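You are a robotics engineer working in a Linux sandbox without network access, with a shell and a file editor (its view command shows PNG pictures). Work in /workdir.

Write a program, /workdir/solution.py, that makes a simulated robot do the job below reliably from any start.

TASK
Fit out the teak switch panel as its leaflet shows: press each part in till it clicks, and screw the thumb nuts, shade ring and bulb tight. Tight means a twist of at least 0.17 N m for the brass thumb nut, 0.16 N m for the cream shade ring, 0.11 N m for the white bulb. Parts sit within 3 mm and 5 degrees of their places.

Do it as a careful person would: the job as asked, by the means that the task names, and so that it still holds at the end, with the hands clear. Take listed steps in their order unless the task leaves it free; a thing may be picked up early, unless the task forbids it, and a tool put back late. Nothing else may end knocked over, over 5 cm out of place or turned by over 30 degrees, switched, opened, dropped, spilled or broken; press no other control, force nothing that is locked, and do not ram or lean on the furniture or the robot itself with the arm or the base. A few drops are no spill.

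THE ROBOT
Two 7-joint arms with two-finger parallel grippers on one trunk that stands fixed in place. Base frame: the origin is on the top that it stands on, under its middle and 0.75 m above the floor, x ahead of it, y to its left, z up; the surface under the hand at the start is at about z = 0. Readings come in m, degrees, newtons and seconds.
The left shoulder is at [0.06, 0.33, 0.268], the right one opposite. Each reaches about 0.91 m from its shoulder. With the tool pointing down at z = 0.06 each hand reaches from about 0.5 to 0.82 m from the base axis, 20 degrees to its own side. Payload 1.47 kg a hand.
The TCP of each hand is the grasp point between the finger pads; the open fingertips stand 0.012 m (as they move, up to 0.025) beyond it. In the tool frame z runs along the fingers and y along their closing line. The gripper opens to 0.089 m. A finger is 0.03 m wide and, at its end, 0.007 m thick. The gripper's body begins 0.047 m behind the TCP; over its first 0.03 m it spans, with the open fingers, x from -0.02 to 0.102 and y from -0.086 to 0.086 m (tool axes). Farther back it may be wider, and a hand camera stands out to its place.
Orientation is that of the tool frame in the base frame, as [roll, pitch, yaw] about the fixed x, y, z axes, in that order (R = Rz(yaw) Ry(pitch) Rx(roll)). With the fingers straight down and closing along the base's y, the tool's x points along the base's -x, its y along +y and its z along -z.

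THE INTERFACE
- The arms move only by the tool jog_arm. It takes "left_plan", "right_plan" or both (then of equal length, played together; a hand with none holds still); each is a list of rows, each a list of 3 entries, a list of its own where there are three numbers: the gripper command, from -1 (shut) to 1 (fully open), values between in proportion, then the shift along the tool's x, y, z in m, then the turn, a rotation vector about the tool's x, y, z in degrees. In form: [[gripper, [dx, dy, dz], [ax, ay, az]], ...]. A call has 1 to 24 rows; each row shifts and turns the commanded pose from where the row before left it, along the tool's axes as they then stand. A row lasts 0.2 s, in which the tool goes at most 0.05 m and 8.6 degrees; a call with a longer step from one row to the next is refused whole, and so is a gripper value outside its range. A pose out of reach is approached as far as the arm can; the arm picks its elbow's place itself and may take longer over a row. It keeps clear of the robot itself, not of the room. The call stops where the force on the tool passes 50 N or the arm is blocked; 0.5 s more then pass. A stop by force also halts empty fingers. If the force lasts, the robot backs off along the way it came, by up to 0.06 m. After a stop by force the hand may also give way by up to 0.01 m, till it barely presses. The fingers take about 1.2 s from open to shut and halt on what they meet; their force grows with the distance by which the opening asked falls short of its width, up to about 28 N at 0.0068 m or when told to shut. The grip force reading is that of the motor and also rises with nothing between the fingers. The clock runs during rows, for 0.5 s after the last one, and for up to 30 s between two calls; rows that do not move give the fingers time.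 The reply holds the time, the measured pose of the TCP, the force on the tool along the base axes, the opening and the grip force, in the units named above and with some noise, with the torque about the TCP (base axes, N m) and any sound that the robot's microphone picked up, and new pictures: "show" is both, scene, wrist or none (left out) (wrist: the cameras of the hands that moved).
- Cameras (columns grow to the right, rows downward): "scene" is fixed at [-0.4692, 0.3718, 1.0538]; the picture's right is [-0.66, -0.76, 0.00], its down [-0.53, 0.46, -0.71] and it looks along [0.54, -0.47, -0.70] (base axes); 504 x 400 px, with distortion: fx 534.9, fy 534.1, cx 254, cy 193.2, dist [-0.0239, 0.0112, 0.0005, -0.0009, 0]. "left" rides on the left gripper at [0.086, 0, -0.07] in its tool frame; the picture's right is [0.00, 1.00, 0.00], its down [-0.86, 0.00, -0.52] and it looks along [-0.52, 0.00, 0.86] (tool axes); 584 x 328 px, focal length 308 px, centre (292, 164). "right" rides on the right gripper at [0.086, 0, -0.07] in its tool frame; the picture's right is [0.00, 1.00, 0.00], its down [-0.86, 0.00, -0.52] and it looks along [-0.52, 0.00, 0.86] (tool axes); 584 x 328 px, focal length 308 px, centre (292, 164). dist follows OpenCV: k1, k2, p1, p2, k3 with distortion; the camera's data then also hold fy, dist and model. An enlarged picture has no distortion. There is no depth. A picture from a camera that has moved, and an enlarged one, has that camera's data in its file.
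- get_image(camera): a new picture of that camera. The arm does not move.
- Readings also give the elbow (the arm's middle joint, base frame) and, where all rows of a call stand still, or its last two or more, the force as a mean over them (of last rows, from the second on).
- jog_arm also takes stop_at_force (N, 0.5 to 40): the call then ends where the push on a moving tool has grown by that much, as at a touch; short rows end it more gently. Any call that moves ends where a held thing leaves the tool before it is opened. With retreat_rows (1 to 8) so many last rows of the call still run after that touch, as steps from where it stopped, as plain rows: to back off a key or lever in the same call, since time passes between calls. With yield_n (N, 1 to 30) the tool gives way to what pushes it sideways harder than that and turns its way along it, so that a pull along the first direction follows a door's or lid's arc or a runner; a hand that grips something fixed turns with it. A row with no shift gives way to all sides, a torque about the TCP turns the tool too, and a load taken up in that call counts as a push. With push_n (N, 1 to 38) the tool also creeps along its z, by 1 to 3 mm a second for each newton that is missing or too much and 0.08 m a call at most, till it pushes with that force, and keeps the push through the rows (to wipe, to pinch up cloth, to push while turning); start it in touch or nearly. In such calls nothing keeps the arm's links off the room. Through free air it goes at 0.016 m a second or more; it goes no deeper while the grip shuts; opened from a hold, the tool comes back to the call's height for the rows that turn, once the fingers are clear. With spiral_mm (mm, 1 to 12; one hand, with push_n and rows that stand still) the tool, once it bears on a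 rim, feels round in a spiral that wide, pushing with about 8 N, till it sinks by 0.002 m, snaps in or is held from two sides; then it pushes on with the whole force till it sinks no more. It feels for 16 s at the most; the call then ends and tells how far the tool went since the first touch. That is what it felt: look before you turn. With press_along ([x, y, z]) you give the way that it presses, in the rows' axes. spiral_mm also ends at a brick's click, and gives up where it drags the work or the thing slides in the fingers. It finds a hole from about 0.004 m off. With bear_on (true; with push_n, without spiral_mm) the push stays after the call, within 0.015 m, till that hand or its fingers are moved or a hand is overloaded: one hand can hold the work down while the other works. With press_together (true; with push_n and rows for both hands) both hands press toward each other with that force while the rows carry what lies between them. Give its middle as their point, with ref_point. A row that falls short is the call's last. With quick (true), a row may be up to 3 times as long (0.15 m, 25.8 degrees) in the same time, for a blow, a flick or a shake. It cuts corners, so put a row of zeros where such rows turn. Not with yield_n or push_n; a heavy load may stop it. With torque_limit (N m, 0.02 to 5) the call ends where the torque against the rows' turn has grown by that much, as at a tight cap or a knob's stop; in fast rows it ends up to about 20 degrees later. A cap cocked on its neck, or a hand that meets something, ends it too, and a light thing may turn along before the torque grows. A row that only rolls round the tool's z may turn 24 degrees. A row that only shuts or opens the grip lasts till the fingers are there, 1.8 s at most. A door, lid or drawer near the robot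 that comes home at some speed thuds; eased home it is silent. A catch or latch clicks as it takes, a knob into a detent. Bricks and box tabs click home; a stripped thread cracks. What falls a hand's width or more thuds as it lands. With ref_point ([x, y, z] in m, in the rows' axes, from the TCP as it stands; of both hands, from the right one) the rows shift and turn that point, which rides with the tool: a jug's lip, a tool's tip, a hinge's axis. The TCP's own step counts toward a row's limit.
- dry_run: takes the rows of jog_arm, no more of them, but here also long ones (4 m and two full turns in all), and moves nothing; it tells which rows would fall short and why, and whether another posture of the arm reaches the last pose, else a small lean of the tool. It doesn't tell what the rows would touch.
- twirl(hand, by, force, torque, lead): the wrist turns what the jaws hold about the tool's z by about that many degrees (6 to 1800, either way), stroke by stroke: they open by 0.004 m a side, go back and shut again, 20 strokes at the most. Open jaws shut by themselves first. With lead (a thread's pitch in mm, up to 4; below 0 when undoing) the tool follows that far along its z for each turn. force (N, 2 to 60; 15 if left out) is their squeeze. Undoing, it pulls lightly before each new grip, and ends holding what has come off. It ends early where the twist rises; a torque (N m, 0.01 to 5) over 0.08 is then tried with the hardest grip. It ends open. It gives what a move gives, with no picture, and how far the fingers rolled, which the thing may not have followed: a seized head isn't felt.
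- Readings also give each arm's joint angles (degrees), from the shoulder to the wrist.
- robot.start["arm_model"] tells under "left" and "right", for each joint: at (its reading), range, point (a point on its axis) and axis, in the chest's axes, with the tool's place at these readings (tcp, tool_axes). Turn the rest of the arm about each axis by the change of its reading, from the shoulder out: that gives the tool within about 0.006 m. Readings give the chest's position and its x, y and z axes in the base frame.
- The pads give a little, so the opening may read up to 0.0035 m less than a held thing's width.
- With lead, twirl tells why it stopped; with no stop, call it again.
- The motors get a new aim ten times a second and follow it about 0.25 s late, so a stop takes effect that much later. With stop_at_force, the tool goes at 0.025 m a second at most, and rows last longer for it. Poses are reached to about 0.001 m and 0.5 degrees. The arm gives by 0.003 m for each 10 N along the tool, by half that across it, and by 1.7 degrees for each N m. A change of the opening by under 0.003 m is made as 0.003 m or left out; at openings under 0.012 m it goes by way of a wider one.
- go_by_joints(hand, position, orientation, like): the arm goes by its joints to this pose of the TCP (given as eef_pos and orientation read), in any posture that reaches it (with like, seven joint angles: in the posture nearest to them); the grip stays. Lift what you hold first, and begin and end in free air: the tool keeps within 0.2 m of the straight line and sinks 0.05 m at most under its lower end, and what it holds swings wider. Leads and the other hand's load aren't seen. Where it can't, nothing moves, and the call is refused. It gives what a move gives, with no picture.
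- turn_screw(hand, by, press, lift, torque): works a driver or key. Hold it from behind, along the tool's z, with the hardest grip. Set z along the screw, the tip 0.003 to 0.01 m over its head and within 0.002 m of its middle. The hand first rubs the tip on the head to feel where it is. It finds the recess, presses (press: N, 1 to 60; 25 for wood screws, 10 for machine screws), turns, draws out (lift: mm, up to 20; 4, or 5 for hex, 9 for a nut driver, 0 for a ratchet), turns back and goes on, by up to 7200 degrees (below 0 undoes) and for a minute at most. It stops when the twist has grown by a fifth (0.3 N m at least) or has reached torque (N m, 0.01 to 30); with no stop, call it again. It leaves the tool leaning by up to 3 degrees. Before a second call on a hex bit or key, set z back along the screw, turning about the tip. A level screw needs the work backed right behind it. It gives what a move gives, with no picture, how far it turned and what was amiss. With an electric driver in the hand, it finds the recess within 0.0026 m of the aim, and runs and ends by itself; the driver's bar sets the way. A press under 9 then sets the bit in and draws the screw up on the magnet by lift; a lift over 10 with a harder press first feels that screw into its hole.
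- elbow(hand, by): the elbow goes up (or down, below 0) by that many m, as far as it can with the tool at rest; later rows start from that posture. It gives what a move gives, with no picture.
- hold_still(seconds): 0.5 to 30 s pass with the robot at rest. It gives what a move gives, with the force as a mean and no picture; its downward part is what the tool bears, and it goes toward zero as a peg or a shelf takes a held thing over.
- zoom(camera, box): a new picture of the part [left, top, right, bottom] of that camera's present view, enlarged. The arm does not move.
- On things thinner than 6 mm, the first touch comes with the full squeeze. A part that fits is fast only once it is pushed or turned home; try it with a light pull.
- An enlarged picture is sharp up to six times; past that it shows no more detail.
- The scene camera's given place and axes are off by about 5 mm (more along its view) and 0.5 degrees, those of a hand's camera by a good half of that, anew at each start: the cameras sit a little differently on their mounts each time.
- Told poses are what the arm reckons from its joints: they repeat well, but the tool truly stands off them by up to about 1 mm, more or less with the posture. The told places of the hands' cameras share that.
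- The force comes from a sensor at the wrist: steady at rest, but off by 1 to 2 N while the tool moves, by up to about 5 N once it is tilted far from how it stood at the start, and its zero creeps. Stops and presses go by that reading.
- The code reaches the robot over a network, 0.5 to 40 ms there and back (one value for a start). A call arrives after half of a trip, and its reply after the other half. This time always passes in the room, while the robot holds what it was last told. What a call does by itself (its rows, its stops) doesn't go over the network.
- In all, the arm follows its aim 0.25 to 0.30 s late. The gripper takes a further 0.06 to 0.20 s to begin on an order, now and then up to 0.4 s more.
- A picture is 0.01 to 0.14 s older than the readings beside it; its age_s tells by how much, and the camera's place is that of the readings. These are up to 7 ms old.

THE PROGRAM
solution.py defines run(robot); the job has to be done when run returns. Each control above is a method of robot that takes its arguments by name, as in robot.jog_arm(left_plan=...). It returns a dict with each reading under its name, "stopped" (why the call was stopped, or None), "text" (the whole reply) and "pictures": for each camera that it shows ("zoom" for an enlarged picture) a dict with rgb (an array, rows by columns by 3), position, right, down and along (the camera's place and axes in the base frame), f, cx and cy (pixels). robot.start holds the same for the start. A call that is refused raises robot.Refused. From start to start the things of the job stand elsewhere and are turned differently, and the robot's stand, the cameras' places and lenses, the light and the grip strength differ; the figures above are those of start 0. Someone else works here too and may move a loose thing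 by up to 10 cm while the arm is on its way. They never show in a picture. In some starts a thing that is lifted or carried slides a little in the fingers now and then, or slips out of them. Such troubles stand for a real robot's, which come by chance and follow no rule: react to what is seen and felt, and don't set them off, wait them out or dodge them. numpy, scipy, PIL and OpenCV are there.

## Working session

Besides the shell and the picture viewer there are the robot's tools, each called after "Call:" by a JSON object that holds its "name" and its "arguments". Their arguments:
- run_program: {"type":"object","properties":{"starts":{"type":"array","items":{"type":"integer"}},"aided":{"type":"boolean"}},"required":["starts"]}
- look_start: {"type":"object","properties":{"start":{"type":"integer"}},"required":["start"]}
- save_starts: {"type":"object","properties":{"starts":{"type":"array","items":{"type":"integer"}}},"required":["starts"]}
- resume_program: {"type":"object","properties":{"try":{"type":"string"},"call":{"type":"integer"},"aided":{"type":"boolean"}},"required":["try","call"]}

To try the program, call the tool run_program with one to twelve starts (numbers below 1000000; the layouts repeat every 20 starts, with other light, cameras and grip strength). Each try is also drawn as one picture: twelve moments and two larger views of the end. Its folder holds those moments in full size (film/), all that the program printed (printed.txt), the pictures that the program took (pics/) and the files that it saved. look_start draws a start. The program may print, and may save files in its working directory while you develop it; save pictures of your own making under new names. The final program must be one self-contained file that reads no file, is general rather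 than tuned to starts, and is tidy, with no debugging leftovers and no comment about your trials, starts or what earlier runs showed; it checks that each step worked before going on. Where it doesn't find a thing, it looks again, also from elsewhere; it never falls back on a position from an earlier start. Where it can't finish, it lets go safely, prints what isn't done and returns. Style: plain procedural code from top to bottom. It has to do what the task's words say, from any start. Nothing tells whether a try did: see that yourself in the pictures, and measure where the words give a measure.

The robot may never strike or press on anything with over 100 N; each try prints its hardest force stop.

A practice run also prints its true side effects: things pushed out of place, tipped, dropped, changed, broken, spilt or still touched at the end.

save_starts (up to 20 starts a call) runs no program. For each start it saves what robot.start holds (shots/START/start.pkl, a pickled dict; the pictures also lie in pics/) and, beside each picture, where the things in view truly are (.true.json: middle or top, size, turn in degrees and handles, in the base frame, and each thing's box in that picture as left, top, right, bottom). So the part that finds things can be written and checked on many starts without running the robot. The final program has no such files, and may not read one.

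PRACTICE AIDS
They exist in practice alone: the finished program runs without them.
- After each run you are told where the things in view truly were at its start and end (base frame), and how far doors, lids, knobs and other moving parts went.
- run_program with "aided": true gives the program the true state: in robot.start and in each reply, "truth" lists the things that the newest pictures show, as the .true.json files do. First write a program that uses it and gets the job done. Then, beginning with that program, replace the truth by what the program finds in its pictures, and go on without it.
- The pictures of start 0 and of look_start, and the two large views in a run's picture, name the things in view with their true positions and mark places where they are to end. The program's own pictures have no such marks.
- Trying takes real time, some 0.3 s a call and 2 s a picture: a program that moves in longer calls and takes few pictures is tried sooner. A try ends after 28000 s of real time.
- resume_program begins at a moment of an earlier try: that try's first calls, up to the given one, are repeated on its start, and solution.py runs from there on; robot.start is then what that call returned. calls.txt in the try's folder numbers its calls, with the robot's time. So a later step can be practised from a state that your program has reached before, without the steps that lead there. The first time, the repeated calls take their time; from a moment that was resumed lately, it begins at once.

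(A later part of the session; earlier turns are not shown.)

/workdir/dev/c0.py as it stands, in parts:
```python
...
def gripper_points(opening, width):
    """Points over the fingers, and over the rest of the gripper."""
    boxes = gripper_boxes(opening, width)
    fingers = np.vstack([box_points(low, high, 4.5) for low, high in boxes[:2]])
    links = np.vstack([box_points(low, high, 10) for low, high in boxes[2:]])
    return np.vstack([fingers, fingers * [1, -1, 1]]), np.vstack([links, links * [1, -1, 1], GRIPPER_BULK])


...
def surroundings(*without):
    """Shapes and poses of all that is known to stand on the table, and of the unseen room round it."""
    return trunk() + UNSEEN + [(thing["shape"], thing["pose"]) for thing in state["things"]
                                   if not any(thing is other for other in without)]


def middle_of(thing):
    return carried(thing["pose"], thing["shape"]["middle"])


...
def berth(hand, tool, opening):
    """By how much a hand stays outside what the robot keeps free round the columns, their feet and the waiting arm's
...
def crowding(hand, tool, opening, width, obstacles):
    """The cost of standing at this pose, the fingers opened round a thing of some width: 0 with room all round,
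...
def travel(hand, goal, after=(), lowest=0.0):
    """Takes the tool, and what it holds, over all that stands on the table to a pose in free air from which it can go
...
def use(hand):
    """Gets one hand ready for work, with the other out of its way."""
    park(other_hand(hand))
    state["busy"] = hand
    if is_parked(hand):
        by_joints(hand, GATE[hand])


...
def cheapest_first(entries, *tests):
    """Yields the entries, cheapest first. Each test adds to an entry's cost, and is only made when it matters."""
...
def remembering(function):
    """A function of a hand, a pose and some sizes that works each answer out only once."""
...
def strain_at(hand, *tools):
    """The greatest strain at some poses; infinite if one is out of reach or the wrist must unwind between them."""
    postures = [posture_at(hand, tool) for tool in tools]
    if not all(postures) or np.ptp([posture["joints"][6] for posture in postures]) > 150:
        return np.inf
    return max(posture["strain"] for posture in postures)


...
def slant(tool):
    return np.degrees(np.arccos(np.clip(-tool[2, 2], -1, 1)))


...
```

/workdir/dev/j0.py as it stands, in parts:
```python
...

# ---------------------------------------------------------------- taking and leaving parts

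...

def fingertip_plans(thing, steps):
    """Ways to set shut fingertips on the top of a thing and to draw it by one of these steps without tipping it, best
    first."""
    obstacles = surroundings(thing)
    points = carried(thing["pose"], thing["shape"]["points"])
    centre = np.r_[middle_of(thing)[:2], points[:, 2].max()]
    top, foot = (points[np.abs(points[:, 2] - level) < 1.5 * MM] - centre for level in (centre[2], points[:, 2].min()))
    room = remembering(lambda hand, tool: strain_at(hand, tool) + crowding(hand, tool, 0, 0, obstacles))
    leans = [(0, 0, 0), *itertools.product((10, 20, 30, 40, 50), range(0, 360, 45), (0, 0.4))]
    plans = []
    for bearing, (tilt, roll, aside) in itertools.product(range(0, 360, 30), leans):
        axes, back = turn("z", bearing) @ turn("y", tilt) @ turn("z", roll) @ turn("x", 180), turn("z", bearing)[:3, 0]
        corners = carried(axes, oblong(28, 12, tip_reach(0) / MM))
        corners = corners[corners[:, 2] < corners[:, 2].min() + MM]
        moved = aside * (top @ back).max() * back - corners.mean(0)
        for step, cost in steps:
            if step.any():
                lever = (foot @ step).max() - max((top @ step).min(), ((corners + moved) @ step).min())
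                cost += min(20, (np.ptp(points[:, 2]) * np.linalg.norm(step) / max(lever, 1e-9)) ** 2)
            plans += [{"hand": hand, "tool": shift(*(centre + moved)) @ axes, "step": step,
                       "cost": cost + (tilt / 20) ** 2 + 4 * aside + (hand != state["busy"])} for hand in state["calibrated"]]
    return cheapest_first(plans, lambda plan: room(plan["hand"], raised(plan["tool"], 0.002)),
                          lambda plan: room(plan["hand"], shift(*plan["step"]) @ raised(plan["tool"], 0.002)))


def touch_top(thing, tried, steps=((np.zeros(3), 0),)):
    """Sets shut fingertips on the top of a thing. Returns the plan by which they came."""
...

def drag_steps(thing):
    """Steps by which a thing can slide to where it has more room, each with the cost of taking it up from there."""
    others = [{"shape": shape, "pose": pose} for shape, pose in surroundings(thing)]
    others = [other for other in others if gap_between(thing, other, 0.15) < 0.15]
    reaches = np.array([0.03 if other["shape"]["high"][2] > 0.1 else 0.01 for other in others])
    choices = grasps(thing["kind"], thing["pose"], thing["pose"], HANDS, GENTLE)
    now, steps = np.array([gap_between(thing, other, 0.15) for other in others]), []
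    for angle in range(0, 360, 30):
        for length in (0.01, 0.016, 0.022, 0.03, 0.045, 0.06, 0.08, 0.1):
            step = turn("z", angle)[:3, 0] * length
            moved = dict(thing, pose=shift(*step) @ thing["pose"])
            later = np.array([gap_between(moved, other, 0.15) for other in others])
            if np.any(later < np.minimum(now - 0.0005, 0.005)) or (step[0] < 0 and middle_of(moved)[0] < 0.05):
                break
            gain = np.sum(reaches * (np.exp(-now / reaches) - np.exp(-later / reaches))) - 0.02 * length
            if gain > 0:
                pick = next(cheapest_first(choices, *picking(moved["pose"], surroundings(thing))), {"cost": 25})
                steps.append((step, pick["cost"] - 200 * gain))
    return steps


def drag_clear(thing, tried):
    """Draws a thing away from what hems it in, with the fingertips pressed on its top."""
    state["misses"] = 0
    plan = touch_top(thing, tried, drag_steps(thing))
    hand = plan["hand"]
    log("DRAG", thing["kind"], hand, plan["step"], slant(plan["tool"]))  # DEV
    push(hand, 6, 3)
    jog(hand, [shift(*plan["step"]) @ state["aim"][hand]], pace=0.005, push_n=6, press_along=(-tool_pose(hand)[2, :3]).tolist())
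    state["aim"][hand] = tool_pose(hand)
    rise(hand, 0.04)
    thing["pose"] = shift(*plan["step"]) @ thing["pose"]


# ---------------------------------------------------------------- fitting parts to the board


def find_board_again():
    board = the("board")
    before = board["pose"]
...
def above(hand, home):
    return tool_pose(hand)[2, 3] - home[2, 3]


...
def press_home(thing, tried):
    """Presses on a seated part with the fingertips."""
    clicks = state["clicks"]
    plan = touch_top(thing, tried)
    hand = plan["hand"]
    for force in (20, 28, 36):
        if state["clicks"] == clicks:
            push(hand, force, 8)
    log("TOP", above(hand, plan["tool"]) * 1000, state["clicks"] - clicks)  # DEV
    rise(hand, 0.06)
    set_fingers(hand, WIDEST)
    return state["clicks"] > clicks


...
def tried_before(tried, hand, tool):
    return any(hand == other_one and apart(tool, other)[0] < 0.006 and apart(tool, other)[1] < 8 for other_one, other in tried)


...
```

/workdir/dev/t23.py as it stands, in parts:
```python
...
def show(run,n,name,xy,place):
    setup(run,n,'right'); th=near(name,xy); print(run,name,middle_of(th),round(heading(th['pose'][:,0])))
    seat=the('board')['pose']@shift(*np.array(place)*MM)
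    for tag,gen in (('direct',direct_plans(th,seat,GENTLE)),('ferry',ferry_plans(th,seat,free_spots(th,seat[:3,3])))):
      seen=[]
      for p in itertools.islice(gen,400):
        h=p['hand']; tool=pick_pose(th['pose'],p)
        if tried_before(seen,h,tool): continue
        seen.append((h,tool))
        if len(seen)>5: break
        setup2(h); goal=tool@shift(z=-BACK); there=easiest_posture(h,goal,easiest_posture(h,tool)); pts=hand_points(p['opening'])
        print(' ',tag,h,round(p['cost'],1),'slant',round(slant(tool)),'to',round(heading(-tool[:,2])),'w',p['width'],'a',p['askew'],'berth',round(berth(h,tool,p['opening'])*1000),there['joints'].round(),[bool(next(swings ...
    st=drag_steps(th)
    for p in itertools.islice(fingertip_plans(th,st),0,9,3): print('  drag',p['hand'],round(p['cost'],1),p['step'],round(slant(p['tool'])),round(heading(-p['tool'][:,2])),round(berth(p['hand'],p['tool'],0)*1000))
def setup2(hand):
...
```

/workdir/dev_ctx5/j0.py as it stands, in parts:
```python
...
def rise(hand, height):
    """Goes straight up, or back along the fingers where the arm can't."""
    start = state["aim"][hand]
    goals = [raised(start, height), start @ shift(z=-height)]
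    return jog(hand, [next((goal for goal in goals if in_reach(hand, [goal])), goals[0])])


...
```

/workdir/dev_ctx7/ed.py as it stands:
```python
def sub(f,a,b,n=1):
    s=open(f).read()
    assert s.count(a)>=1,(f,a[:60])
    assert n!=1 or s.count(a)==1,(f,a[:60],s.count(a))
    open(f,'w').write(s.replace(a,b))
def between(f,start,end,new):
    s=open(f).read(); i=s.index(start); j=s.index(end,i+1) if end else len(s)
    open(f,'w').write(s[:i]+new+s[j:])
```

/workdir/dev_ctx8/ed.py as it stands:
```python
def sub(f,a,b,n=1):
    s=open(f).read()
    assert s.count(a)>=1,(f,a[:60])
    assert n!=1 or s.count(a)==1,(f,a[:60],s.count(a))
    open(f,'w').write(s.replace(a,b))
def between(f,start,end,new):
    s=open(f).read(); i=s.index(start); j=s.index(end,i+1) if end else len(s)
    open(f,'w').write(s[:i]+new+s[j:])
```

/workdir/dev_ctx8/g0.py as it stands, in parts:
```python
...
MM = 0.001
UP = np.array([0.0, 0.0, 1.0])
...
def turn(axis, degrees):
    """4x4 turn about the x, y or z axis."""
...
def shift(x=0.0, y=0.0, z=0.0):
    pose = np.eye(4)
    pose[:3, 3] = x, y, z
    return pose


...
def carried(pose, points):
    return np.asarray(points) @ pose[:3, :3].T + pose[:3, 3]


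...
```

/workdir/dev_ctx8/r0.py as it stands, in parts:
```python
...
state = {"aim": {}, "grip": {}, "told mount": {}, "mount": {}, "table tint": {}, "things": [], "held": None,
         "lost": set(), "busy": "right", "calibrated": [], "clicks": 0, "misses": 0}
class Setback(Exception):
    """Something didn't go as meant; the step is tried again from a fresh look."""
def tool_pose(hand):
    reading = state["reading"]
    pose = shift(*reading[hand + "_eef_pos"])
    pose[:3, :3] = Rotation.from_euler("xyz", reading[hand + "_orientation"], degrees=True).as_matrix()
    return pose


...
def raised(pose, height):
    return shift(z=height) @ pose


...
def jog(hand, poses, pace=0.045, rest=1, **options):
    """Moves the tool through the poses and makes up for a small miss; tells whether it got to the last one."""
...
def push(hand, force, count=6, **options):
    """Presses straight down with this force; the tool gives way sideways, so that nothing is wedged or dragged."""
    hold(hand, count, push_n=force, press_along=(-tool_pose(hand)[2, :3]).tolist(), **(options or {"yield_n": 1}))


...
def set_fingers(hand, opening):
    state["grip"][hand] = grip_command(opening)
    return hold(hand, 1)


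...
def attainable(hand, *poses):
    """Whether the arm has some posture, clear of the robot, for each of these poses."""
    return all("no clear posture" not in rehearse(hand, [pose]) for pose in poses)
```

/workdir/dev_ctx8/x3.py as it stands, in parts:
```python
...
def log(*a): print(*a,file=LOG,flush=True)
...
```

```bash
cd /workdir/dev; grep -h "^DRAG" ../runs/0[23]*/log.txt | cut -c1-70 | sort | uniq -c | head -12; python3 - <<'E'
from ed import *
between('j0.py','def fingertip_plans(','def drag_steps','''def fingertip_places(thing, axes, way):
    """Where shut fingertips that stand so can begin to slide a thing this way, on its top or behind it. Each place
    comes with a cost for the risk that the thing tips or slips off."""
    points = carried(thing["pose"], thing["shape"]["points"])
    base = np.r_[middle_of(thing)[:2], points[:, 2].min()]
    points, fingers = points - base, carried(axes, gripper_points(0, 0)[0])
    height, foot = points[:, 2].max(), points[points[:, 2] < 0.0015]
    tip = fingers[fingers[:, 2] < fingers[:, 2].min() + MM].mean(0)
    fingers, on_top = fingers - tip, shift(*(base - tip + height * UP)) @ axes
    if not way.any():
        return [(on_top, True, 0)]
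    lever, across = max((foot @ way).max(), MM), np.cross(UP, way)
    low = fingers[fingers[:, 2] < height - 0.003]
    front = low[low @ way > (low @ way).max() - 0.002]
    start = way * ((points @ way).min() - (low @ way).max() - 0.003) - across * (front @ across).mean() + 0.003 * UP
    places = [(shift(*(base - tip + start)) @ axes, False,
               1 + 4 * np.exp(-np.ptp(front @ across) / 0.01) + (front[:, 2].min() / lever) ** 2)]
    pads_touch = abs(axes[2, 1]) < 0.01
    return places + [(on_top, True, slant(axes) / 5 + 2 * (height / lever) ** 2)] * int(pads_touch)


def fingertip_plans(thing, steps):
    """Ways to slide a thing with shut fingertips by one of these steps, or with no step to press on it, best first."""
    def room_among(obstacles):
        return remembering(lambda hand, tool: strain_at(hand, tool) + crowding(hand, raised(tool, 0.002), 0, 0, obstacles))

    room, room_later, plans = room_among(surroundings()), room_among(surroundings(thing)), []
    leans = [(0, 0), *itertools.product((10, 20, 30, 40, 50), range(0, 360, 45))]
    for way, same_way in itertools.groupby(steps, lambda step: tuple((step[0] / (np.linalg.norm(step[0]) or 1)).round(3))):
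        same_way = list(same_way)
        for bearing, (tilt, roll) in itertools.product(range(0, 360, 30), leans):
            axes = turn("z", bearing) @ turn("y", tilt) @ turn("z", roll) @ turn("x", 180)
            plans += [{"hand": hand, "tool": tool, "on top": on_top, "step": step,
                       "cost": cost + risk + (tilt / 20) ** 2 + (hand != state["busy"])}
                      for tool, on_top, risk in fingertip_places(thing, axes, np.array(way))
                      for step, cost in same_way for hand in state["calibrated"]]
    return cheapest_first(plans, lambda plan: room(plan["hand"], plan["tool"]), lambda plan: max(
        room_later(plan["hand"], shift(*plan["step"] * share) @ plan["tool"]) for share in (0.5, 1)))


def touch(thing, tried, steps=((np.zeros(3), 0),)):
    """Sets shut fingertips on the top of a thing, or behind it. Returns the plan by which they came."""
    plans = (plan for plan in fingertip_plans(thing, steps) if not tried_before(tried, plan["hand"], plan["tool"]))
    for plan in itertools.islice(plans, 16):
        hand, tool = plan["hand"], plan["tool"]
        tried.append((hand, tool))
        use(hand)
        set_fingers(hand, 0)
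        work = [raised(tool, 0.008) @ shift(z=-0.05), raised(tool, 0.008), tool, shift(*plan["step"]) @ tool]
        if attainable(hand, *work) and travel(hand, work[0], work[1:]):
            jog(hand, [work[1], raised(tool, -0.004 * plan["on top"])], pace=0.004, rest=0, stop_at_force=4)
            if above(hand, tool) < 0.005:
                return plan
            rise(hand, 0.05)
    raise Setback(f"no fingertip gets to the {thing['kind']}")


''')
between('j0.py','def drag_clear(','# ------','''def drag_clear(thing, tried):
    """Slides a thing away from what hems it in."""
    state["misses"] = 0
    plan = touch(thing, tried, drag_steps(thing))
    hand, end = plan["hand"], shift(*plan["step"]) @ state["aim"][plan["hand"]]
    log("DRAG", thing["kind"], hand, plan["step"], round(slant(plan["tool"])), plan["on top"])  # DEV
    if plan["on top"]:
        push(hand, 6, 3)
        jog(hand, [end], pace=0.005, push_n=6, press_along=(-tool_pose(hand)[2, :3]).tolist())
        state["aim"][hand] = tool_pose(hand)
    else:
        jog(hand, [end], pace=0.005, stop_at_force=6)
        jog(hand, [shift(*plan["step"] * -0.004 / np.linalg.norm(plan["step"])) @ state["aim"][hand]])
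    rise(hand, 0.04)
    thing["pose"] = shift(*plan["step"]) @ thing["pose"]


''')
sub('j0.py','plan = touch_top(thing, tried)','plan = touch(thing, tried)')
sub('t23.py',"round(berth(p['hand'],p['tool'],0)*1000))","round(berth(p['hand'],p['tool'],0)*1000),p['on top'],round(abs(p['tool'][2,1]),2))")
sub('t23.py',"    st=drag_steps(th)\n","    t0=time.time(); st=drag_steps(th); print(time.time()-t0,len(st))\n")
E
time OMP_NUM_THREADS=1 python3 t23.py | grep -v ferry
```

```text
      1 DRAG charger right [-0.026  0.015  0.   ] 0.0
      1 DRAG cover strip [-0.01  -0.017  0.   ]
      1 DRAG cover strip [-0.014  0.024  0.   ]
      1 DRAG cover strip left [-0.005  0.009  0.   ] 0.0
      1 DRAG cover strip left [-0.008  0.014  0.   ] 0.0
      1 DRAG cover strip left [-0.011 -0.019  0.   ] 0.0
      1 DRAG cover strip left [-0.022  0.     0.   ] 10.000000000000012
      1 DRAG cover strip left [-0.03  0.    0.  ] 0.0
      1 DRAG cover strip left [0.   0.03 0.  ] 0.0
      1 DRAG cover strip right [-0.014  0.008  0.   ] 0.0
      1 DRAG cover strip right [-0.022  0.039  0.   ] 0.0
      1 DRAG knob [-0.    -0.028  0.   ]
036_start16 red module [ 0.053 -0.242  0.022] 49
2.555244207382202 15
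  drag right 31.0 [0.  0.1 0. ] 40 60 0 True 0.0
  drag right 33.3 [0.    0.045 0.   ] 40 60 0 True 0.0
  drag left 34.5 [0.   0.08 0.  ] 40 60 0 True 0.0
036_start13 thumb nut [ 0.086 -0.251  0.009] 0
6.950669288635254 44
  drag right 15.6 [0.1 0.  0. ] 30 90 6 False 0.35
  drag right 16.1 [0.08 0.   0.  ] 30 90 6 False 0.35
  drag right 17.7 [0.08 0.   0.  ] 40 90 8 False 0.45
036_start110 knob [ 0.16  -0.331  0.01 ] 0
5.960533618927002 40
  drag left 21.8 [-0.   -0.03  0.  ] 20 60 14 False 0.24
  drag right 29.6 [-0.   -0.08  0.  ] 40 -60 0 True 0.0
  drag right 31.7 [ 0.023 -0.039  0.   ] 40 -60 0 True 0.0
036_start110 knob [ 0.16  -0.331  0.01 ] 0
2.9181888103485107 36
  drag left 13.9 [0.  0.1 0. ] 30 30 12 False 0.35
  drag right 15.0 [0.  0.1 0. ] 30 30 12 False 0.35
  drag right 16.3 [0.   0.08 0.  ] 30 30 12 False 0.35
real	0m49.378s
user	0m49.001s
sys	0m0.211s
```

```bash
cd /workdir/dev; cat mk.sh; wc -l g1.py r0.py k1.py p0.py c0.py v0.py d0.py l0.py j0.py x5.py; ./mk.sh; wc /workdir/solution.py; ls /workdir/runs | tail -12
```

```text
#!/bin/bash
cd /workdir/dev
cat g1.py r0.py k1.py p0.py c0.py v0.py d0.py l0.py j0.py x5.py $@ | grep -v '^from [a-z][0-9] import' | grep -v DEVONLY > ../solution.py
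python3 -m py_compile ../solution.py; python3 -m pyflakes ../solution.py 2>/dev/null | head
   123 g1.py
   141 r0.py
    70 k1.py
   158 p0.py
   523 c0.py
   184 v0.py
   302 d0.py
   222 l0.py
   632 j0.py
    24 x5.py
  2379 total
  2370  14408 117647 /workdir/solution.py
036_start11
036_start110
036_start117
036_start13
036_start14
036_start15
036_start16
036_start19
037_start13
038_start13
039_start110
040_start110
```

```bash
cd /workdir/dev; cat j0.py
```

```text
from l0 import *

# ---------------------------------------------------------------- taking and leaving parts

COLUMN_BERTH = 0.08


def still_held():
    held = state["held"]
    return abs(finger_gap(held["hand"]) - held["width"] + 0.001) < 0.005


def pick_up(thing, plan):
    """Makes sure that a part still lies before the hand, grips it, draws it clear of the columns and lifts it."""
    hand, name = plan["hand"], thing["kind"]
    state["misses"] += 1
    view = snap(hand)
    others = [other for other in state["things"] if other is not thing and other["kind"] != "clutter"]
    seen = rated(name, thing["pose"], [view], [covered(view, others, 1)], (7, 5, 4, 3, 2, 1.5))
    moved, turned_by = np.linalg.norm(middle_of(seen) - middle_of(thing)), apart(seen["pose"], thing["pose"])[1]
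    log("HOVER", name, f"sure {seen['sure']:.2f} share {seen['share']:.2f}", (middle_of(seen) - middle_of(thing)) * 1000, round(turned_by, 1))  # DEV
    if seen["sure"] < 0.2 or moved > 0.007 or (turned_by > 10 and KINDS[name]["turns"]):
        raise Setback(f"the {name} isn't as it was")
    thing["pose"] = seen["pose"]
    tool = pick_pose(thing["pose"], plan)
    if not jog(hand, [tool @ shift(z=-0.032)], rest=0):
        raise Setback("the arm was stopped over a part")
    if not jog(hand, [tool], rest=0, stop_at_force=5):
        if apart(tool, tool_pose(hand))[0] > 0.003:
            jog(hand, [state["aim"][hand] @ shift(z=-0.05)])
            raise Setback(f"the fingers met something at the {name}")
        jog(hand, [raised(state["aim"][hand], 0.001)], rest=0)
    set_fingers(hand, 0)
    if abs(finger_gap(hand) - plan["width"] + 0.001) > 0.005:
        set_fingers(hand, max(plan["opening"], finger_gap(hand) + 0.006))
        rise(hand, 0.06)
        raise Setback(f"the fingers didn't get the {name}")
    forget([thing])
    state["misses"] = 0
    state["held"] = {"thing": thing, "hand": hand, "hold": plan["hold"], "width": plan["width"], "rolls": plan.get("rolls", [0])}
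    for shoulder in SHOULDER.values():
        offsets = (carried(thing["pose"], skin(thing["shape"])) - shoulder)[:, :2]
        nearest = offsets[np.linalg.norm(offsets, axis=1).argmin()]
        if np.linalg.norm(nearest) < COLUMN_BERTH:
            jog(hand, [shift(*nearest * (COLUMN_BERTH / np.linalg.norm(nearest) - 1), 0.008) @ state["aim"][hand]], pace=0.008)
    if not rise(hand, 0.05) or not still_held():
        raise Setback(f"the {name} didn't come up")


def let_go(pose):
    """Opens the fingers a little, leaves the part at this pose and draws back."""
    held = state["held"]
    set_fingers(held["hand"], held["width"] + 0.008)
    held["thing"].update(pose=pose, guesses=[held["thing"]])
    state["things"].append(held["thing"])
    state["held"] = None
    rise(held["hand"], 0.06)


def sight_held():
    """A view of the held part, after which its place between the fingers and the tool's own pose are known."""
    hand = state["held"]["hand"]
    view = snap(hand)
    if not still_held() or fit_held(view) < 0.2:
        raise Setback("the part isn't seen between the fingers")
    return view


def room_for(goal):
    """Whether the held part can be left at this pose, as it now sits in the fingers."""
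    held = state["held"]
    tool = raised(goal @ held["hold"], 0.0015)
    return np.isfinite(crowding(held["hand"], tool, held["width"] + 0.008, held["width"], surroundings()))


def set_down(goal):
    held = state["held"]
    hand = held["hand"]
    reach(hand, raised(goal @ held["hold"], 0.035), [goal @ held["hold"]])
    sight_held()
    if not room_for(goal):
        raise Setback("the part has slid too far to be set down there")
    tool = goal @ held["hold"]
    if not jog(hand, [raised(tool, 0.035), raised(tool, 0.012)], rest=0):
        raise Setback("the arm was stopped over the table")
    jog(hand, [raised(tool, -0.004)], pace=0.002, rest=0, stop_at_force=3)
    if tool_pose(hand)[2, 3] > tool[2, 3] + 0.006:
        raise Setback("something lies where the part was to go")
    let_go(goal)


def put_aside():
    """Sets the held part down wherever there is room; if there is none, lowers it till it rests and lets go."""
    held = state["held"]
    thing = dict(held["thing"], pose=tool_pose(held["hand"]) @ inverse(held["hold"]))
    plans = [dict(held, rolls=[0], goal=shift(*spot) @ turn("z", angle) @ landing, cost=cost + (slant(landing @ held["hold"]) / 30) ** 2)
             for spot, cost in free_spots(thing, middle_of(thing)) for landing in resting_poses(thing["kind"])
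             for angle in range(0, 360, 30) if slant(landing @ held["hold"]) < 62]
    for plan in itertools.islice(cheapest_first(plans, *placing(surroundings())), 0, 40, 8):
        try:
            return set_down(plan["goal"])
        except Setback:
            hold(held["hand"], 4)
            if not still_held():
                return note_loss()
            rise(held["hand"], 0.03)
    jog(held["hand"], [raised(tool_pose(held["hand"]), 0.005 - tool_pose(held["hand"])[2, 3])], pace=0.005, stop_at_force=3)
    let_go(tool_pose(held["hand"]) @ inverse(held["hold"]))


def note_loss():
    """Remembers that the held part fell, and about where to look for it."""
    held = state["held"]
    place = tool_pose(held["hand"])[:2, 3]
    held["thing"].update(pose=shift(*place) @ RESTS[held["thing"]["kind"]][0][0], guesses=[held["thing"]], sure=0.9)
    state["things"].append(held["thing"])
    state["held"] = None
    state["lost"].add(held["thing"]["kind"])


def recover():
    """After a setback: leaves the hand empty and in free air."""
    hand = state["busy"]
    if state["held"]:
        hold(hand, 6)
        if not still_held():
            note_loss()
    if tool_pose(hand)[2, 3] < 0.13:
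        rise(hand, 0.04)
    if state["held"]:
        put_aside()


def fingertip_places(thing, axes, way):
    """Where shut fingertips that stand so can begin to slide a thing this way, on its top or behind it. Each place
    comes with a cost for the risk that the thing tips or slips off."""
    points = carried(thing["pose"], thing["shape"]["points"])
    base = np.r_[middle_of(thing)[:2], points[:, 2].min()]
    points, fingers = points - base, carried(axes, gripper_points(0, 0)[0])
    height, foot = points[:, 2].max(), points[points[:, 2] < 0.0015]
    tip = fingers[fingers[:, 2] < fingers[:, 2].min() + MM].mean(0)
    fingers, on_top = fingers - tip, shift(*(base - tip + height * UP)) @ axes
    if not way.any():
        return [(on_top, True, 0)]
    lever, across = max((foot @ way).max(), MM), np.cross(UP, way)
    low = fingers[fingers[:, 2] < height - 0.003]
    front = low[low @ way > (low @ way).max() - 0.002]
    start = way * ((points @ way).min() - (low @ way).max() - 0.003) - across * (front @ across).mean() + 0.003 * UP
    places = [(shift(*(base - tip + start)) @ axes, False,
               1 + 4 * np.exp(-np.ptp(front @ across) / 0.01) + (front[:, 2].min() / lever) ** 2)]
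    pads_touch = abs(axes[2, 1]) < 0.01
    return places + [(on_top, True, slant(axes) / 5 + 2 * (height / lever) ** 2)] * int(pads_touch)


def fingertip_plans(thing, steps):
    """Ways to slide a thing with shut fingertips by one of these steps, or with no step to press on it, best first."""
    def room_among(obstacles):
        return remembering(lambda hand, tool: strain_at(hand, tool) + crowding(hand, raised(tool, 0.002), 0, 0, obstacles))

    room, room_later, plans = room_among(surroundings()), room_among(surroundings(thing)), []
    leans = [(0, 0), *itertools.product((10, 20, 30, 40, 50), range(0, 360, 45))]
    for way, same_way in itertools.groupby(steps, lambda step: tuple((step[0] / (np.linalg.norm(step[0]) or 1)).round(3))):
        same_way = list(same_way)
        for bearing, (tilt, roll) in itertools.product(range(0, 360, 30), leans):
            axes = turn("z", bearing) @ turn("y", tilt) @ turn("z", roll) @ turn("x", 180)
            plans += [{"hand": hand, "tool": tool, "on top": on_top, "step": step,
                       "cost": cost + risk + (tilt / 20) ** 2 + (hand != state["busy"])}
                      for tool, on_top, risk in fingertip_places(thing, axes, np.array(way))
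                      for step, cost in same_way for hand in state["calibrated"]]
    return cheapest_first(plans, lambda plan: room(plan["hand"], plan["tool"]), lambda plan: max(
        room_later(plan["hand"], shift(*plan["step"] * share) @ plan["tool"]) for share in (0.5, 1)))


def touch(thing, tried, steps=((np.zeros(3), 0),)):
    """Sets shut fingertips on the top of a thing, or behind it. Returns the plan by which they came."""
    plans = (plan for plan in fingertip_plans(thing, steps) if not tried_before(tried, plan["hand"], plan["tool"]))
    for plan in itertools.islice(plans, 16):
        hand, tool = plan["hand"], plan["tool"]
        tried.append((hand, tool))
        use(hand)
        set_fingers(hand, 0)
        work = [raised(tool, 0.008) @ shift(z=-0.05), raised(tool, 0.008), tool, shift(*plan["step"]) @ tool]
        if attainable(hand, *work) and travel(hand, work[0], work[1:]):
            jog(hand, [work[1], raised(tool, -0.004 * plan["on top"])], pace=0.004, rest=0, stop_at_force=4)
            if above(hand, tool) < 0.005:
                return plan
            rise(hand, 0.05)
    raise Setback(f"no fingertip gets to the {thing['kind']}")


def drag_steps(thing):
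    """Steps by which a thing can slide to where it has more room, each with the cost of taking it up from there."""
    others = [{"shape": shape, "pose": pose} for shape, pose in surroundings(thing)]
    others = [other for other in others if gap_between(thing, other, 0.15) < 0.15]
    reaches = np.array([0.03 if other["shape"]["high"][2] > 0.1 else 0.01 for other in others])
    choices = grasps(thing["kind"], thing["pose"], thing["pose"], HANDS, GENTLE)
    now, steps = np.array([gap_between(thing, other, 0.15) for other in others]), []
    for angle in range(0, 360, 30):
        for length in (0.01, 0.016, 0.022, 0.03, 0.045, 0.06, 0.08, 0.1):
            step = turn("z", angle)[:3, 0] * length
            moved = dict(thing, pose=shift(*step) @ thing["pose"])
            later = np.array([gap_between(moved, other, 0.15) for other in others])
            if np.any(later < np.minimum(now - 0.0005, 0.005)) or (step[0] < 0 and middle_of(moved)[0] < 0.05):
                break
            gain = np.sum(reaches * (np.exp(-now / reaches) - np.exp(-later / reaches))) - 0.02 * length
            if gain > 0:
                pick = next(cheapest_first(choices, *picking(moved["pose"], surroundings(thing))), {"cost": 25})
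                steps.append((step, pick["cost"] - 200 * gain))
    return steps


def drag_clear(thing, tried):
    """Slides a thing away from what hems it in."""
    state["misses"] = 0
    plan = touch(thing, tried, drag_steps(thing))
    hand, end = plan["hand"], shift(*plan["step"]) @ state["aim"][plan["hand"]]
    log("DRAG", thing["kind"], hand, plan["step"], round(slant(plan["tool"])), plan["on top"])  # DEV
    if plan["on top"]:
        push(hand, 6, 3)
        jog(hand, [end], pace=0.005, push_n=6, press_along=(-tool_pose(hand)[2, :3]).tolist())
        state["aim"][hand] = tool_pose(hand)
    else:
        jog(hand, [end], pace=0.005, stop_at_force=6)
        jog(hand, [shift(*plan["step"] * -0.004 / np.linalg.norm(plan["step"])) @ state["aim"][hand]])
    rise(hand, 0.04)
    thing["pose"] = shift(*plan["step"]) @ thing["pose"]


# ---------------------------------------------------------------- fitting parts to the board


def find_board_again():
    board = the("board")
    before = board["pose"]
    view = view_of(middle_of(board), 0.33)
    fits = []
    for pose in guesses_at("board", view, view["centre"], 130):
        if apart(pose, before)[1] < 60:
            move_board(pose)
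            fits.append((fit_board(view, (4, 3, 2, 1.5, 1, 1)), board["pose"]))
    share, pose = max(fits, key=lambda fit: fit[0], default=(0, before))
    move_board(pose if share > 0.3 else before)
    if share <= 0.3:
        raise Setback("the board isn't to be seen")


def line_up(seat):
    """Brings the held part just over its seat, by what the hand's camera shows of both. Returns the tool's pose home."""
    held = state["held"]
    hand, entry = held["hand"], KINDS[held["thing"]["kind"]]["entry"] * MM
    near = False
    for _ in range(6):
        home = the("board")["pose"] @ seat @ held["hold"]
        if not near:
            reach(hand, raised(home, entry + 0.03), [home @ turn("z", roll) for roll in held["rolls"]])
        view = sight_held()
        near = fit_board(view, (8, 6, 5, 4, 3, 2, 1.5, 1)) > 0.3
        if not near:
            find_board_again()
            continue
        home = the("board")["pose"] @ seat @ held["hold"]
        off_axis = np.linalg.norm(held["hold"][:2, 3]) > 0.003 or slant(home) > 4
        if not room_for(the("board")["pose"] @ seat) or (off_axis and len(held["rolls"]) > 1):
            raise Setback("the part has slid too far for its seat")
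        over = raised(home, entry + 0.007)
        distance, angle = apart(over, view["tool"])
        log("LINE", (over[:3, 3] - view["tool"][:3, 3]) * 1000, round(angle, 2))  # DEV
        if distance < 0.002 and angle < 1.5:
            return home
        level = raised(over, max(0, view["tool"][2, 3] - over[2, 3]))
        if not in_reach(hand, [level, home]) or not jog(hand, [level, over], pace=0.012):
            raise Setback("the arm can't get to the seat")
    raise Setback("the part can't be lined up")


def above(hand, home):
    return tool_pose(hand)[2, 3] - home[2, 3]


def lower(home, rim, force):
    """Lowers the held part till it bears; on the rim, it feels round for the way in. Tells whether it is past the rim."""
    hand = state["held"]["hand"]
    jog(hand, [raised(home, above(hand, home)), raised(home, -0.002)], pace=0.003, rest=0, stop_at_force=force / 2 + 1)
    for _ in range(5):
        before = above(hand, home)
        push(hand, force)
        if above(hand, home) <= rim or before - above(hand, home) < 0.0025:
            break
    log("LOW", (tool_pose(hand)[:3, 3] - home[:3, 3]) * 1000)  # DEV
    if above(hand, home) > rim:
        push(hand, force, 10, spiral_mm=3)
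        log("SPIRAL", (tool_pose(hand)[:3, 3] - home[:3, 3]) * 1000)  # DEV
    return above(hand, home) <= rim


def height_seen(thing):
    """How far a part stands above its seat, as the busy hand's camera sees it; None if it isn't seen there."""
    view = snap(state["busy"])
    forget([thing])
    fit_board(view, (6, 4, 3, 2, 1.5, 1))
    thing["pose"] = the("board")["pose"] @ thing["seat"]
    fits = [fit_shape(thing["shape"], raised(thing["pose"], height * MM), [view], (0.3, 0.3, 3, 0, 0, 0), surroundings()[3:])
            for height in (0, 3, 6, 10)]
    state["things"].append(thing)
    pose, share, _ = max(fits, key=lambda fit: fit[1])
    log("SEEN", thing["kind"], [(round((f[0][2, 3] - thing["pose"][2, 3]) * 1000, 1), round(float(f[1]), 2)) for f in fits])  # DEV
< truncated lines 307-312 >
...seat=seat, fast=fast)
    let_go(the("board")["pose"] @ seat)
    return thing


def press_in(seat, home):
    """Presses the held part into its seat till it clicks. Returns it once it is in; if it isn't, it is still held."""
    hand, kind = state["held"]["hand"], KINDS[state["held"]["thing"]["kind"]]
    clicks = state["clicks"]
    if not lower(home, kind["entry"] * MM - 0.004, 12) and state["clicks"] == clicks:
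        return None
    for force in (19, 26, 26, 33):
        if state["clicks"] == clicks:
            push(hand, force)
    log("PRESSED", (tool_pose(hand)[:3, 3] - home[:3, 3]) * 1000, state["clicks"] - clicks)  # DEV
    if state["clicks"] == clicks:
        foot = inverse(the("board")["pose"] @ seat) @ sight_held()["tool"] @ inverse(state["held"]["hold"])
        log("FOOT", foot[:3, 3] * 1000, slant(foot @ turn("x", 180)))  # DEV
        if foot[2, 3] > 0.003 and (np.linalg.norm(foot[:2, 3]) > 0.004 or slant(foot @ turn("x", 180)) > 7):
            return None
    thing = leave_seated(seat, state["clicks"] > clicks)
    height_seen(thing)  # DEV
    return thing


def lay_on(seat, home):
    """Lays the held strip over the modules and studs. Returns it once it lies flat; if it doesn't, it is still held."""
    held = state["held"]
    if not lower(home, 0.003, 10):
        return None
    corners = carried(sight_held()["tool"] @ inverse(held["hold"]), held["thing"]["shape"]["points"])
    log("LAID", (corners[:, 2].max() - seat[2, 3] - held["thing"]["shape"]["high"][2]) * 1000)  # DEV
    if corners[:, 2].max() > seat[2, 3] + held["thing"]["shape"]["high"][2] + 0.005:
        return None
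    return leave_seated(seat, True)


def screw_tight(hand, name, home):
    """Turns the part between the fingers stroke by stroke, from where the tool stands down to home. Tells whether the
    twist rose to what was asked."""
    pitch, torque, squeeze, length = KINDS[name]["thread"]
    height = min(above(hand, home), length * MM)
    for _ in range(int((length / pitch + 3) * 360 / STROKE)):
        reply = call("twirl", hand=hand, by=STROKE, force=squeeze, torque=torque, lead=pitch)
        state["aim"][hand], state["grip"][hand] = tool_pose(hand), grip_command(finger_gap(hand))
        if reply["stopped"]:
            log("SCREWED", (tool_pose(hand)[:3, 3] - home[:3, 3]) * 1000, reply["stopped"])  # DEV
            return "torque asked for" in reply["stopped"]
        height = max(0, height - pitch * MM * STROKE / 360)
        if not jog(hand, [raised(home, height)]):
            break
    return False


def screw_on(seat, home):
    """Screws the held part on. Returns it once it is on its thread; if it isn't, it is still held."""
    hand, name = state["held"]["hand"], state["held"]["thing"]["kind"]
    if not lower(home, (KINDS[name]["thread"][3] + 3) * MM, 6):
        return None
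    foot = tool_pose(hand) @ inverse(state["held"]["hold"])
    tight = screw_tight(hand, name, shift(*foot[:2, 3], home[2, 3]) @ turn("z", heading(home[:, 0])) @ turn("x", 180))
    thing = leave_seated(seat, False)
    thing["fast"] = (height_seen(thing) or 0) < 0.003 and tight
    return thing


def install(seat):
    """Puts the held part on its seat. Tells whether it is fast there."""
    held = state["held"]
    kind = KINDS[held["thing"]["kind"]]
    method = screw_on if "thread" in kind else lay_on if "deck" in kind else press_in
    for _ in range(3):
        if method(seat, line_up(seat)):
            return held["thing"]["fast"]
        rise(held["hand"], 0.03)
    raise Setback(f"the {held['thing']['kind']} doesn't go in")


def press_home(thing, tried):
    """Presses on a seated part with the fingertips."""
    clicks = state["clicks"]
    plan = touch(thing, tried)
    hand = plan["hand"]
    for force in (20, 28, 36):
        if state["clicks"] == clicks:
            push(hand, force, 8)
    log("TOP", above(hand, plan["tool"]) * 1000, state["clicks"] - clicks)  # DEV
    rise(hand, 0.06)
    set_fingers(hand, WIDEST)
    return state["clicks"] > clicks


def screw_home(thing, tried):
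    """Takes a seated part between the fingers again and screws it on."""
    name, seat = thing["kind"], thing["pose"]
    for plan in itertools.islice(cheapest_first(seat_grasps(name, seat, seat), *placing(surroundings(thing))), 30):
        hand, home = plan["hand"], plan["goal"] @ plan["hold"]
        if not tried_before(tried, hand, home):
            tried.append((hand, home))
            use(hand)
            set_fingers(hand, plan["width"] + 0.012)
            reach(hand, raised(home, 0.05), [home, home @ turn("z", STROKE)])
            height = height_seen(thing)
            home = thing["pose"] @ inverse(seat) @ home
            down = height is not None and jog(hand, [raised(home, 0.05), raised(home, max(0, height))], stop_at_force=5)
            tight = down and screw_tight(hand, name, home)
            rise(hand, 0.06)
            return tight
    raise Setback(f"no hand gets at the {name}")


def make_fast(thing, tried):
    """Another go at a part that is on its seat but not fast. If it isn't seen there, it counts as loose again."""
    done = (screw_home if "thread" in KINDS[thing["kind"]] else press_home)(thing, tried)
    height = height_seen(thing)
    if height is None and not done:
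        del thing["seat"]
        state["lost"].add(thing["kind"])
    thing["fast"] = done and (height or 0) < 0.003
    return thing["fast"]


# ---------------------------------------------------------------- the job


def nearness(thing):
    """How likely it is, by where a thing lies, that it belongs to this job and not to other work further along."""
    x, y, _ = middle_of(thing) - middle_of(the("board"))
    return np.exp(-(np.hypot(x, y) / 0.8) ** 4 - (max(y, 0) / 0.6) ** 8)


def promise(thing, name):
    """How likely a thing that was seen is a part of this kind."""
    alike = KINDS[thing["kind"]]["colour"] == KINDS[name]["colour"]
    return nearness(thing) * max([guess["sure"] for guess in thing["guesses"] if guess["kind"] == name], default=0.1 * alike)


def locate_strip():
    strip = the("cover strip")
    views = [look_at(middle_of(strip), 0.3)] if strip else []
    for wider in (False, True):
        if strip and strip["sure"]:
            return strip
        forget([strip])
        strip = find_flat("cover strip", survey_views() if wider else views)
        state["things"] += [strip] if strip else []
    if not strip:
        raise Setback("the cover strip isn't to be seen")
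    return strip


def locate(name):
    """A loose part of this kind, just seen from near. Where it isn't as last seen, the search grows wider."""
    if name == "cover strip":
        return locate_strip()
    for search in range(2):
        if search:
            state["lost"].add(name)
            take_stock(survey_views(), work_zone())
        tried = []
        for _ in range(4):
            likely = [thing for thing in loose_parts() if promise(thing, name) > 0.05
                      and all(np.linalg.norm(middle_of(thing) - place) > 0.015 for place in tried)]
            if not likely:
                break
            tried.append(middle_of(max(likely, key=lambda thing: promise(thing, name))))
            look_at(tried[-1])
            there = [thing for thing in loose_parts() if np.linalg.norm(middle_of(thing) - tried[-1]) < 0.07]
            log("LOOK", name, tried[-1], [(t["kind"], round(float(t["sure"]), 2), round(float(t["pose"][2, 2]), 1), np.round((middle_of(t) - tried[-1]) * 1000).tolist(), [(g["kind"], round(float(g["sure"]), 2)) for g in t["guesses"] if g["kind"] != t["kind"]][:1]) for t in there])  # DEV
            found = [thing for thing in there if thing["kind"] == name and promise(thing, name) > 0.3]
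            if found:
                return max(found, key=lambda thing: thing["sure"] - 3 * np.linalg.norm(middle_of(thing) - tried[-1]))
            look_at(tried[-1], 0.36)
    remote = [thing for thing in loose_parts() if thing["kind"] == name and thing["sure"] > 0.53]
    if not remote:
        raise Setback(f"no {name} is to be seen")
    return max(remote, key=lambda thing: promise(thing, name))


def wanted_parts():
    """The loose things that are likeliest to be the parts still missing on the board; others are left alone."""
    wanted = []
    for name in PARTS:
        missing = sum(kind == name for step in STEPS for kind, _ in step)
        missing -= sum(thing["kind"] == name and "seat" in thing for thing in state["things"])
        wanted += sorted((thing for thing in loose_parts() if thing["kind"] == name),
                         key=lambda thing: -promise(thing, name))[:missing]
    return wanted


def tried_before(tried, hand, tool):
    return any(hand == other_one and apart(tool, other)[0] < 0.006 and apart(tool, other)[1] < 8 for other_one, other in tried)


def untried(plans, thing, tried):
    """Those plans that don't take or leave the part much as one that was tried before."""
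    return (plan for plan in plans if not tried_before(tried, plan["hand"], pick_pose(thing["pose"], plan))
            and not tried_before(tried, plan["hand"], plan["goal"] @ plan["hold"]))


def approach(plans, thing, tried):
    """Takes the open hand to a part by the first of these plans that the robot reckons it can go through with. Returns
    that plan; None if there is none, or if the fingers keep missing, as at a part that leans on something."""
    for plan in itertools.islice(untried(plans, thing, tried), 16 if state["misses"] < 2 else 0):
        hand, tool, later = plan["hand"], pick_pose(thing["pose"], plan), plan["goal"] @ plan["hold"]
        use(hand)
        if abs(finger_gap(hand) - plan["opening"]) > 0.004:
            set_fingers(hand, plan["opening"])
        state["grip"][hand] = grip_command(plan["opening"])
        onward = attainable(hand, raised(later, 0.05), *(later @ turn("z", roll) for roll in plan.get("rolls", [0])))
        tried.append((hand, tool if onward else later))
        log("REHEARSED", hand, round(plan["cost"], 1), onward)  # DEV
        if onward and attainable(hand, tool) and travel(hand, tool @ shift(z=-BACK), [tool, raised(tool, 0.03)]):
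            return plan
    return None


def move_away(thing, tried, instead=None):
    """Takes a part that is in the way to a free spot. If it can't be gripped, it is dragged, or another thing instead."""
    look_at(middle_of(thing))
    thing = min(loose_parts(), key=lambda other: np.linalg.norm(middle_of(other) - middle_of(thing)), default=None)
    if not any(thing is other for other in wanted_parts()):
        raise Setback("what was in the way isn't there now")
    plan = approach(ferry_plans(thing, None, free_spots(thing, middle_of(thing))), thing, tried)
    if not plan:
        return drag_clear(instead or thing, tried)
    log_plan("AWAY", thing, plan)  # DEV
    pick_up(thing, plan)
    set_down(plan["goal"])


def in_the_way(thing, seat, spots, others, tried):
    """The one among other parts that keeps the hand from a plan that would else be good; None if there is none."""
    plans = itertools.chain(direct_plans(thing, seat, STEEP, others), ferry_plans(thing, seat, spots, others))
    plan = next(untried(plans, thing, tried), None)
    if not plan:
        return None
    points = np.vstack([carried(tool, hand_points(plan["opening"]))
                        for tool in (pick_pose(thing["pose"], plan), plan["goal"] @ plan["hold"])])
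    rooms = [clearance(points, [(other["shape"], other["pose"])], 0.1) for other in others]
    return others[np.argmin(rooms)] if min(rooms, default=1) < 0.004 else None


def work_on(name, place, tried):
    """Makes the next move toward fitting a part: clears its way, shifts it to where it can be held well, or fits it.
    Tells whether it is now fitted."""
    for thing in state["things"]:
        if thing["kind"] == name and "seat" in thing and np.allclose(thing["seat"][:3, 3], np.array(place) * MM):
            return make_fast(thing, tried)
    thing = locate(name)
    board = the("board")["pose"]
    seat = board @ shift(*np.array(place) * MM)
    others = [other for other in wanted_parts() if other is not thing]
    for other in others:
        on_strip = name == "cover strip" and gap_between(other, thing) < 0.003
        if on_strip or gap_between(other, dict(thing, pose=raised(seat, 0.015))) < 0.002:
            move_away(other, tried, thing if on_strip else None)
            return False
    spots = free_spots(thing, seat[:3, 3]) if name in PARTS else []
    plan = (approach(direct_plans(thing, seat, GENTLE), thing, tried) or approach(ferry_plans(thing, seat, spots), thing, tried)
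            or approach(direct_plans(thing, seat, STEEP), thing, tried))
    if not plan:
        hindrance = in_the_way(thing, seat, spots, others, tried)
        if hindrance:
            move_away(hindrance, tried)
            return False
        plan = approach(ferry_plans(thing, None, spots), thing, tried)
    if not plan:
        drag_clear(thing, tried)
        tried.clear()
        return False
    log_plan("PLAN", thing, plan)  # DEV
    pick_up(thing, plan)
    tried.append((plan["hand"], plan["goal"] @ plan["hold"]))
    if plan["seating"]:
        return install(inverse(board) @ plan["goal"])
    set_down(plan["goal"])
    return False


def fit_part(name, place):
    """Fits one part, beginning afresh after each setback. Tells whether it sits."""
    tried = []
    for _ in range(14):
        try:
            if work_on(name, place, tried):
                state["lost"] = {thing["kind"] for thing in wanted_parts() if lies_over(the("board"), middle_of(thing))}
                return True
        except (Setback, state["robot"].Refused) as trouble:
            print(f"{name}: {trouble}")
            log("SETBACK", name, trouble)  # DEV
            recover()
    return False


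def run(robot):
    state.update(robot=robot, reading=robot.start)
    for hand in HANDS:
        state["aim"][hand], state["grip"][hand] = tool_pose(hand), 1.0
        state["mount"][hand] = state["told mount"][hand] = inverse(tool_pose(hand)) @ told_camera(robot.start["pictures"][hand])
    undone = [part for step in STEPS for part in step]
    try:
        survey()
        log_things()  # DEV
        for step in STEPS:
            for part in step:
                log("=====", part, round(state["reading"]["clock"]), round(time.process_time()))  # DEV
                if fit_part(*part):
                    undone.remove(part)
            if any(part in undone for part in step):
                break
    except (Setback, robot.Refused) as trouble:
        print("Stopped:", trouble)
    finally:  # DEV
        dump()  # DEV
    for hand in HANDS:
        try:
            park(hand)
        except (Setback, robot.Refused):
            rise(hand, 0.1)
    print("Not done: " + ", ".join(name for name, _ in undone) if undone else "All parts are fitted.")
```

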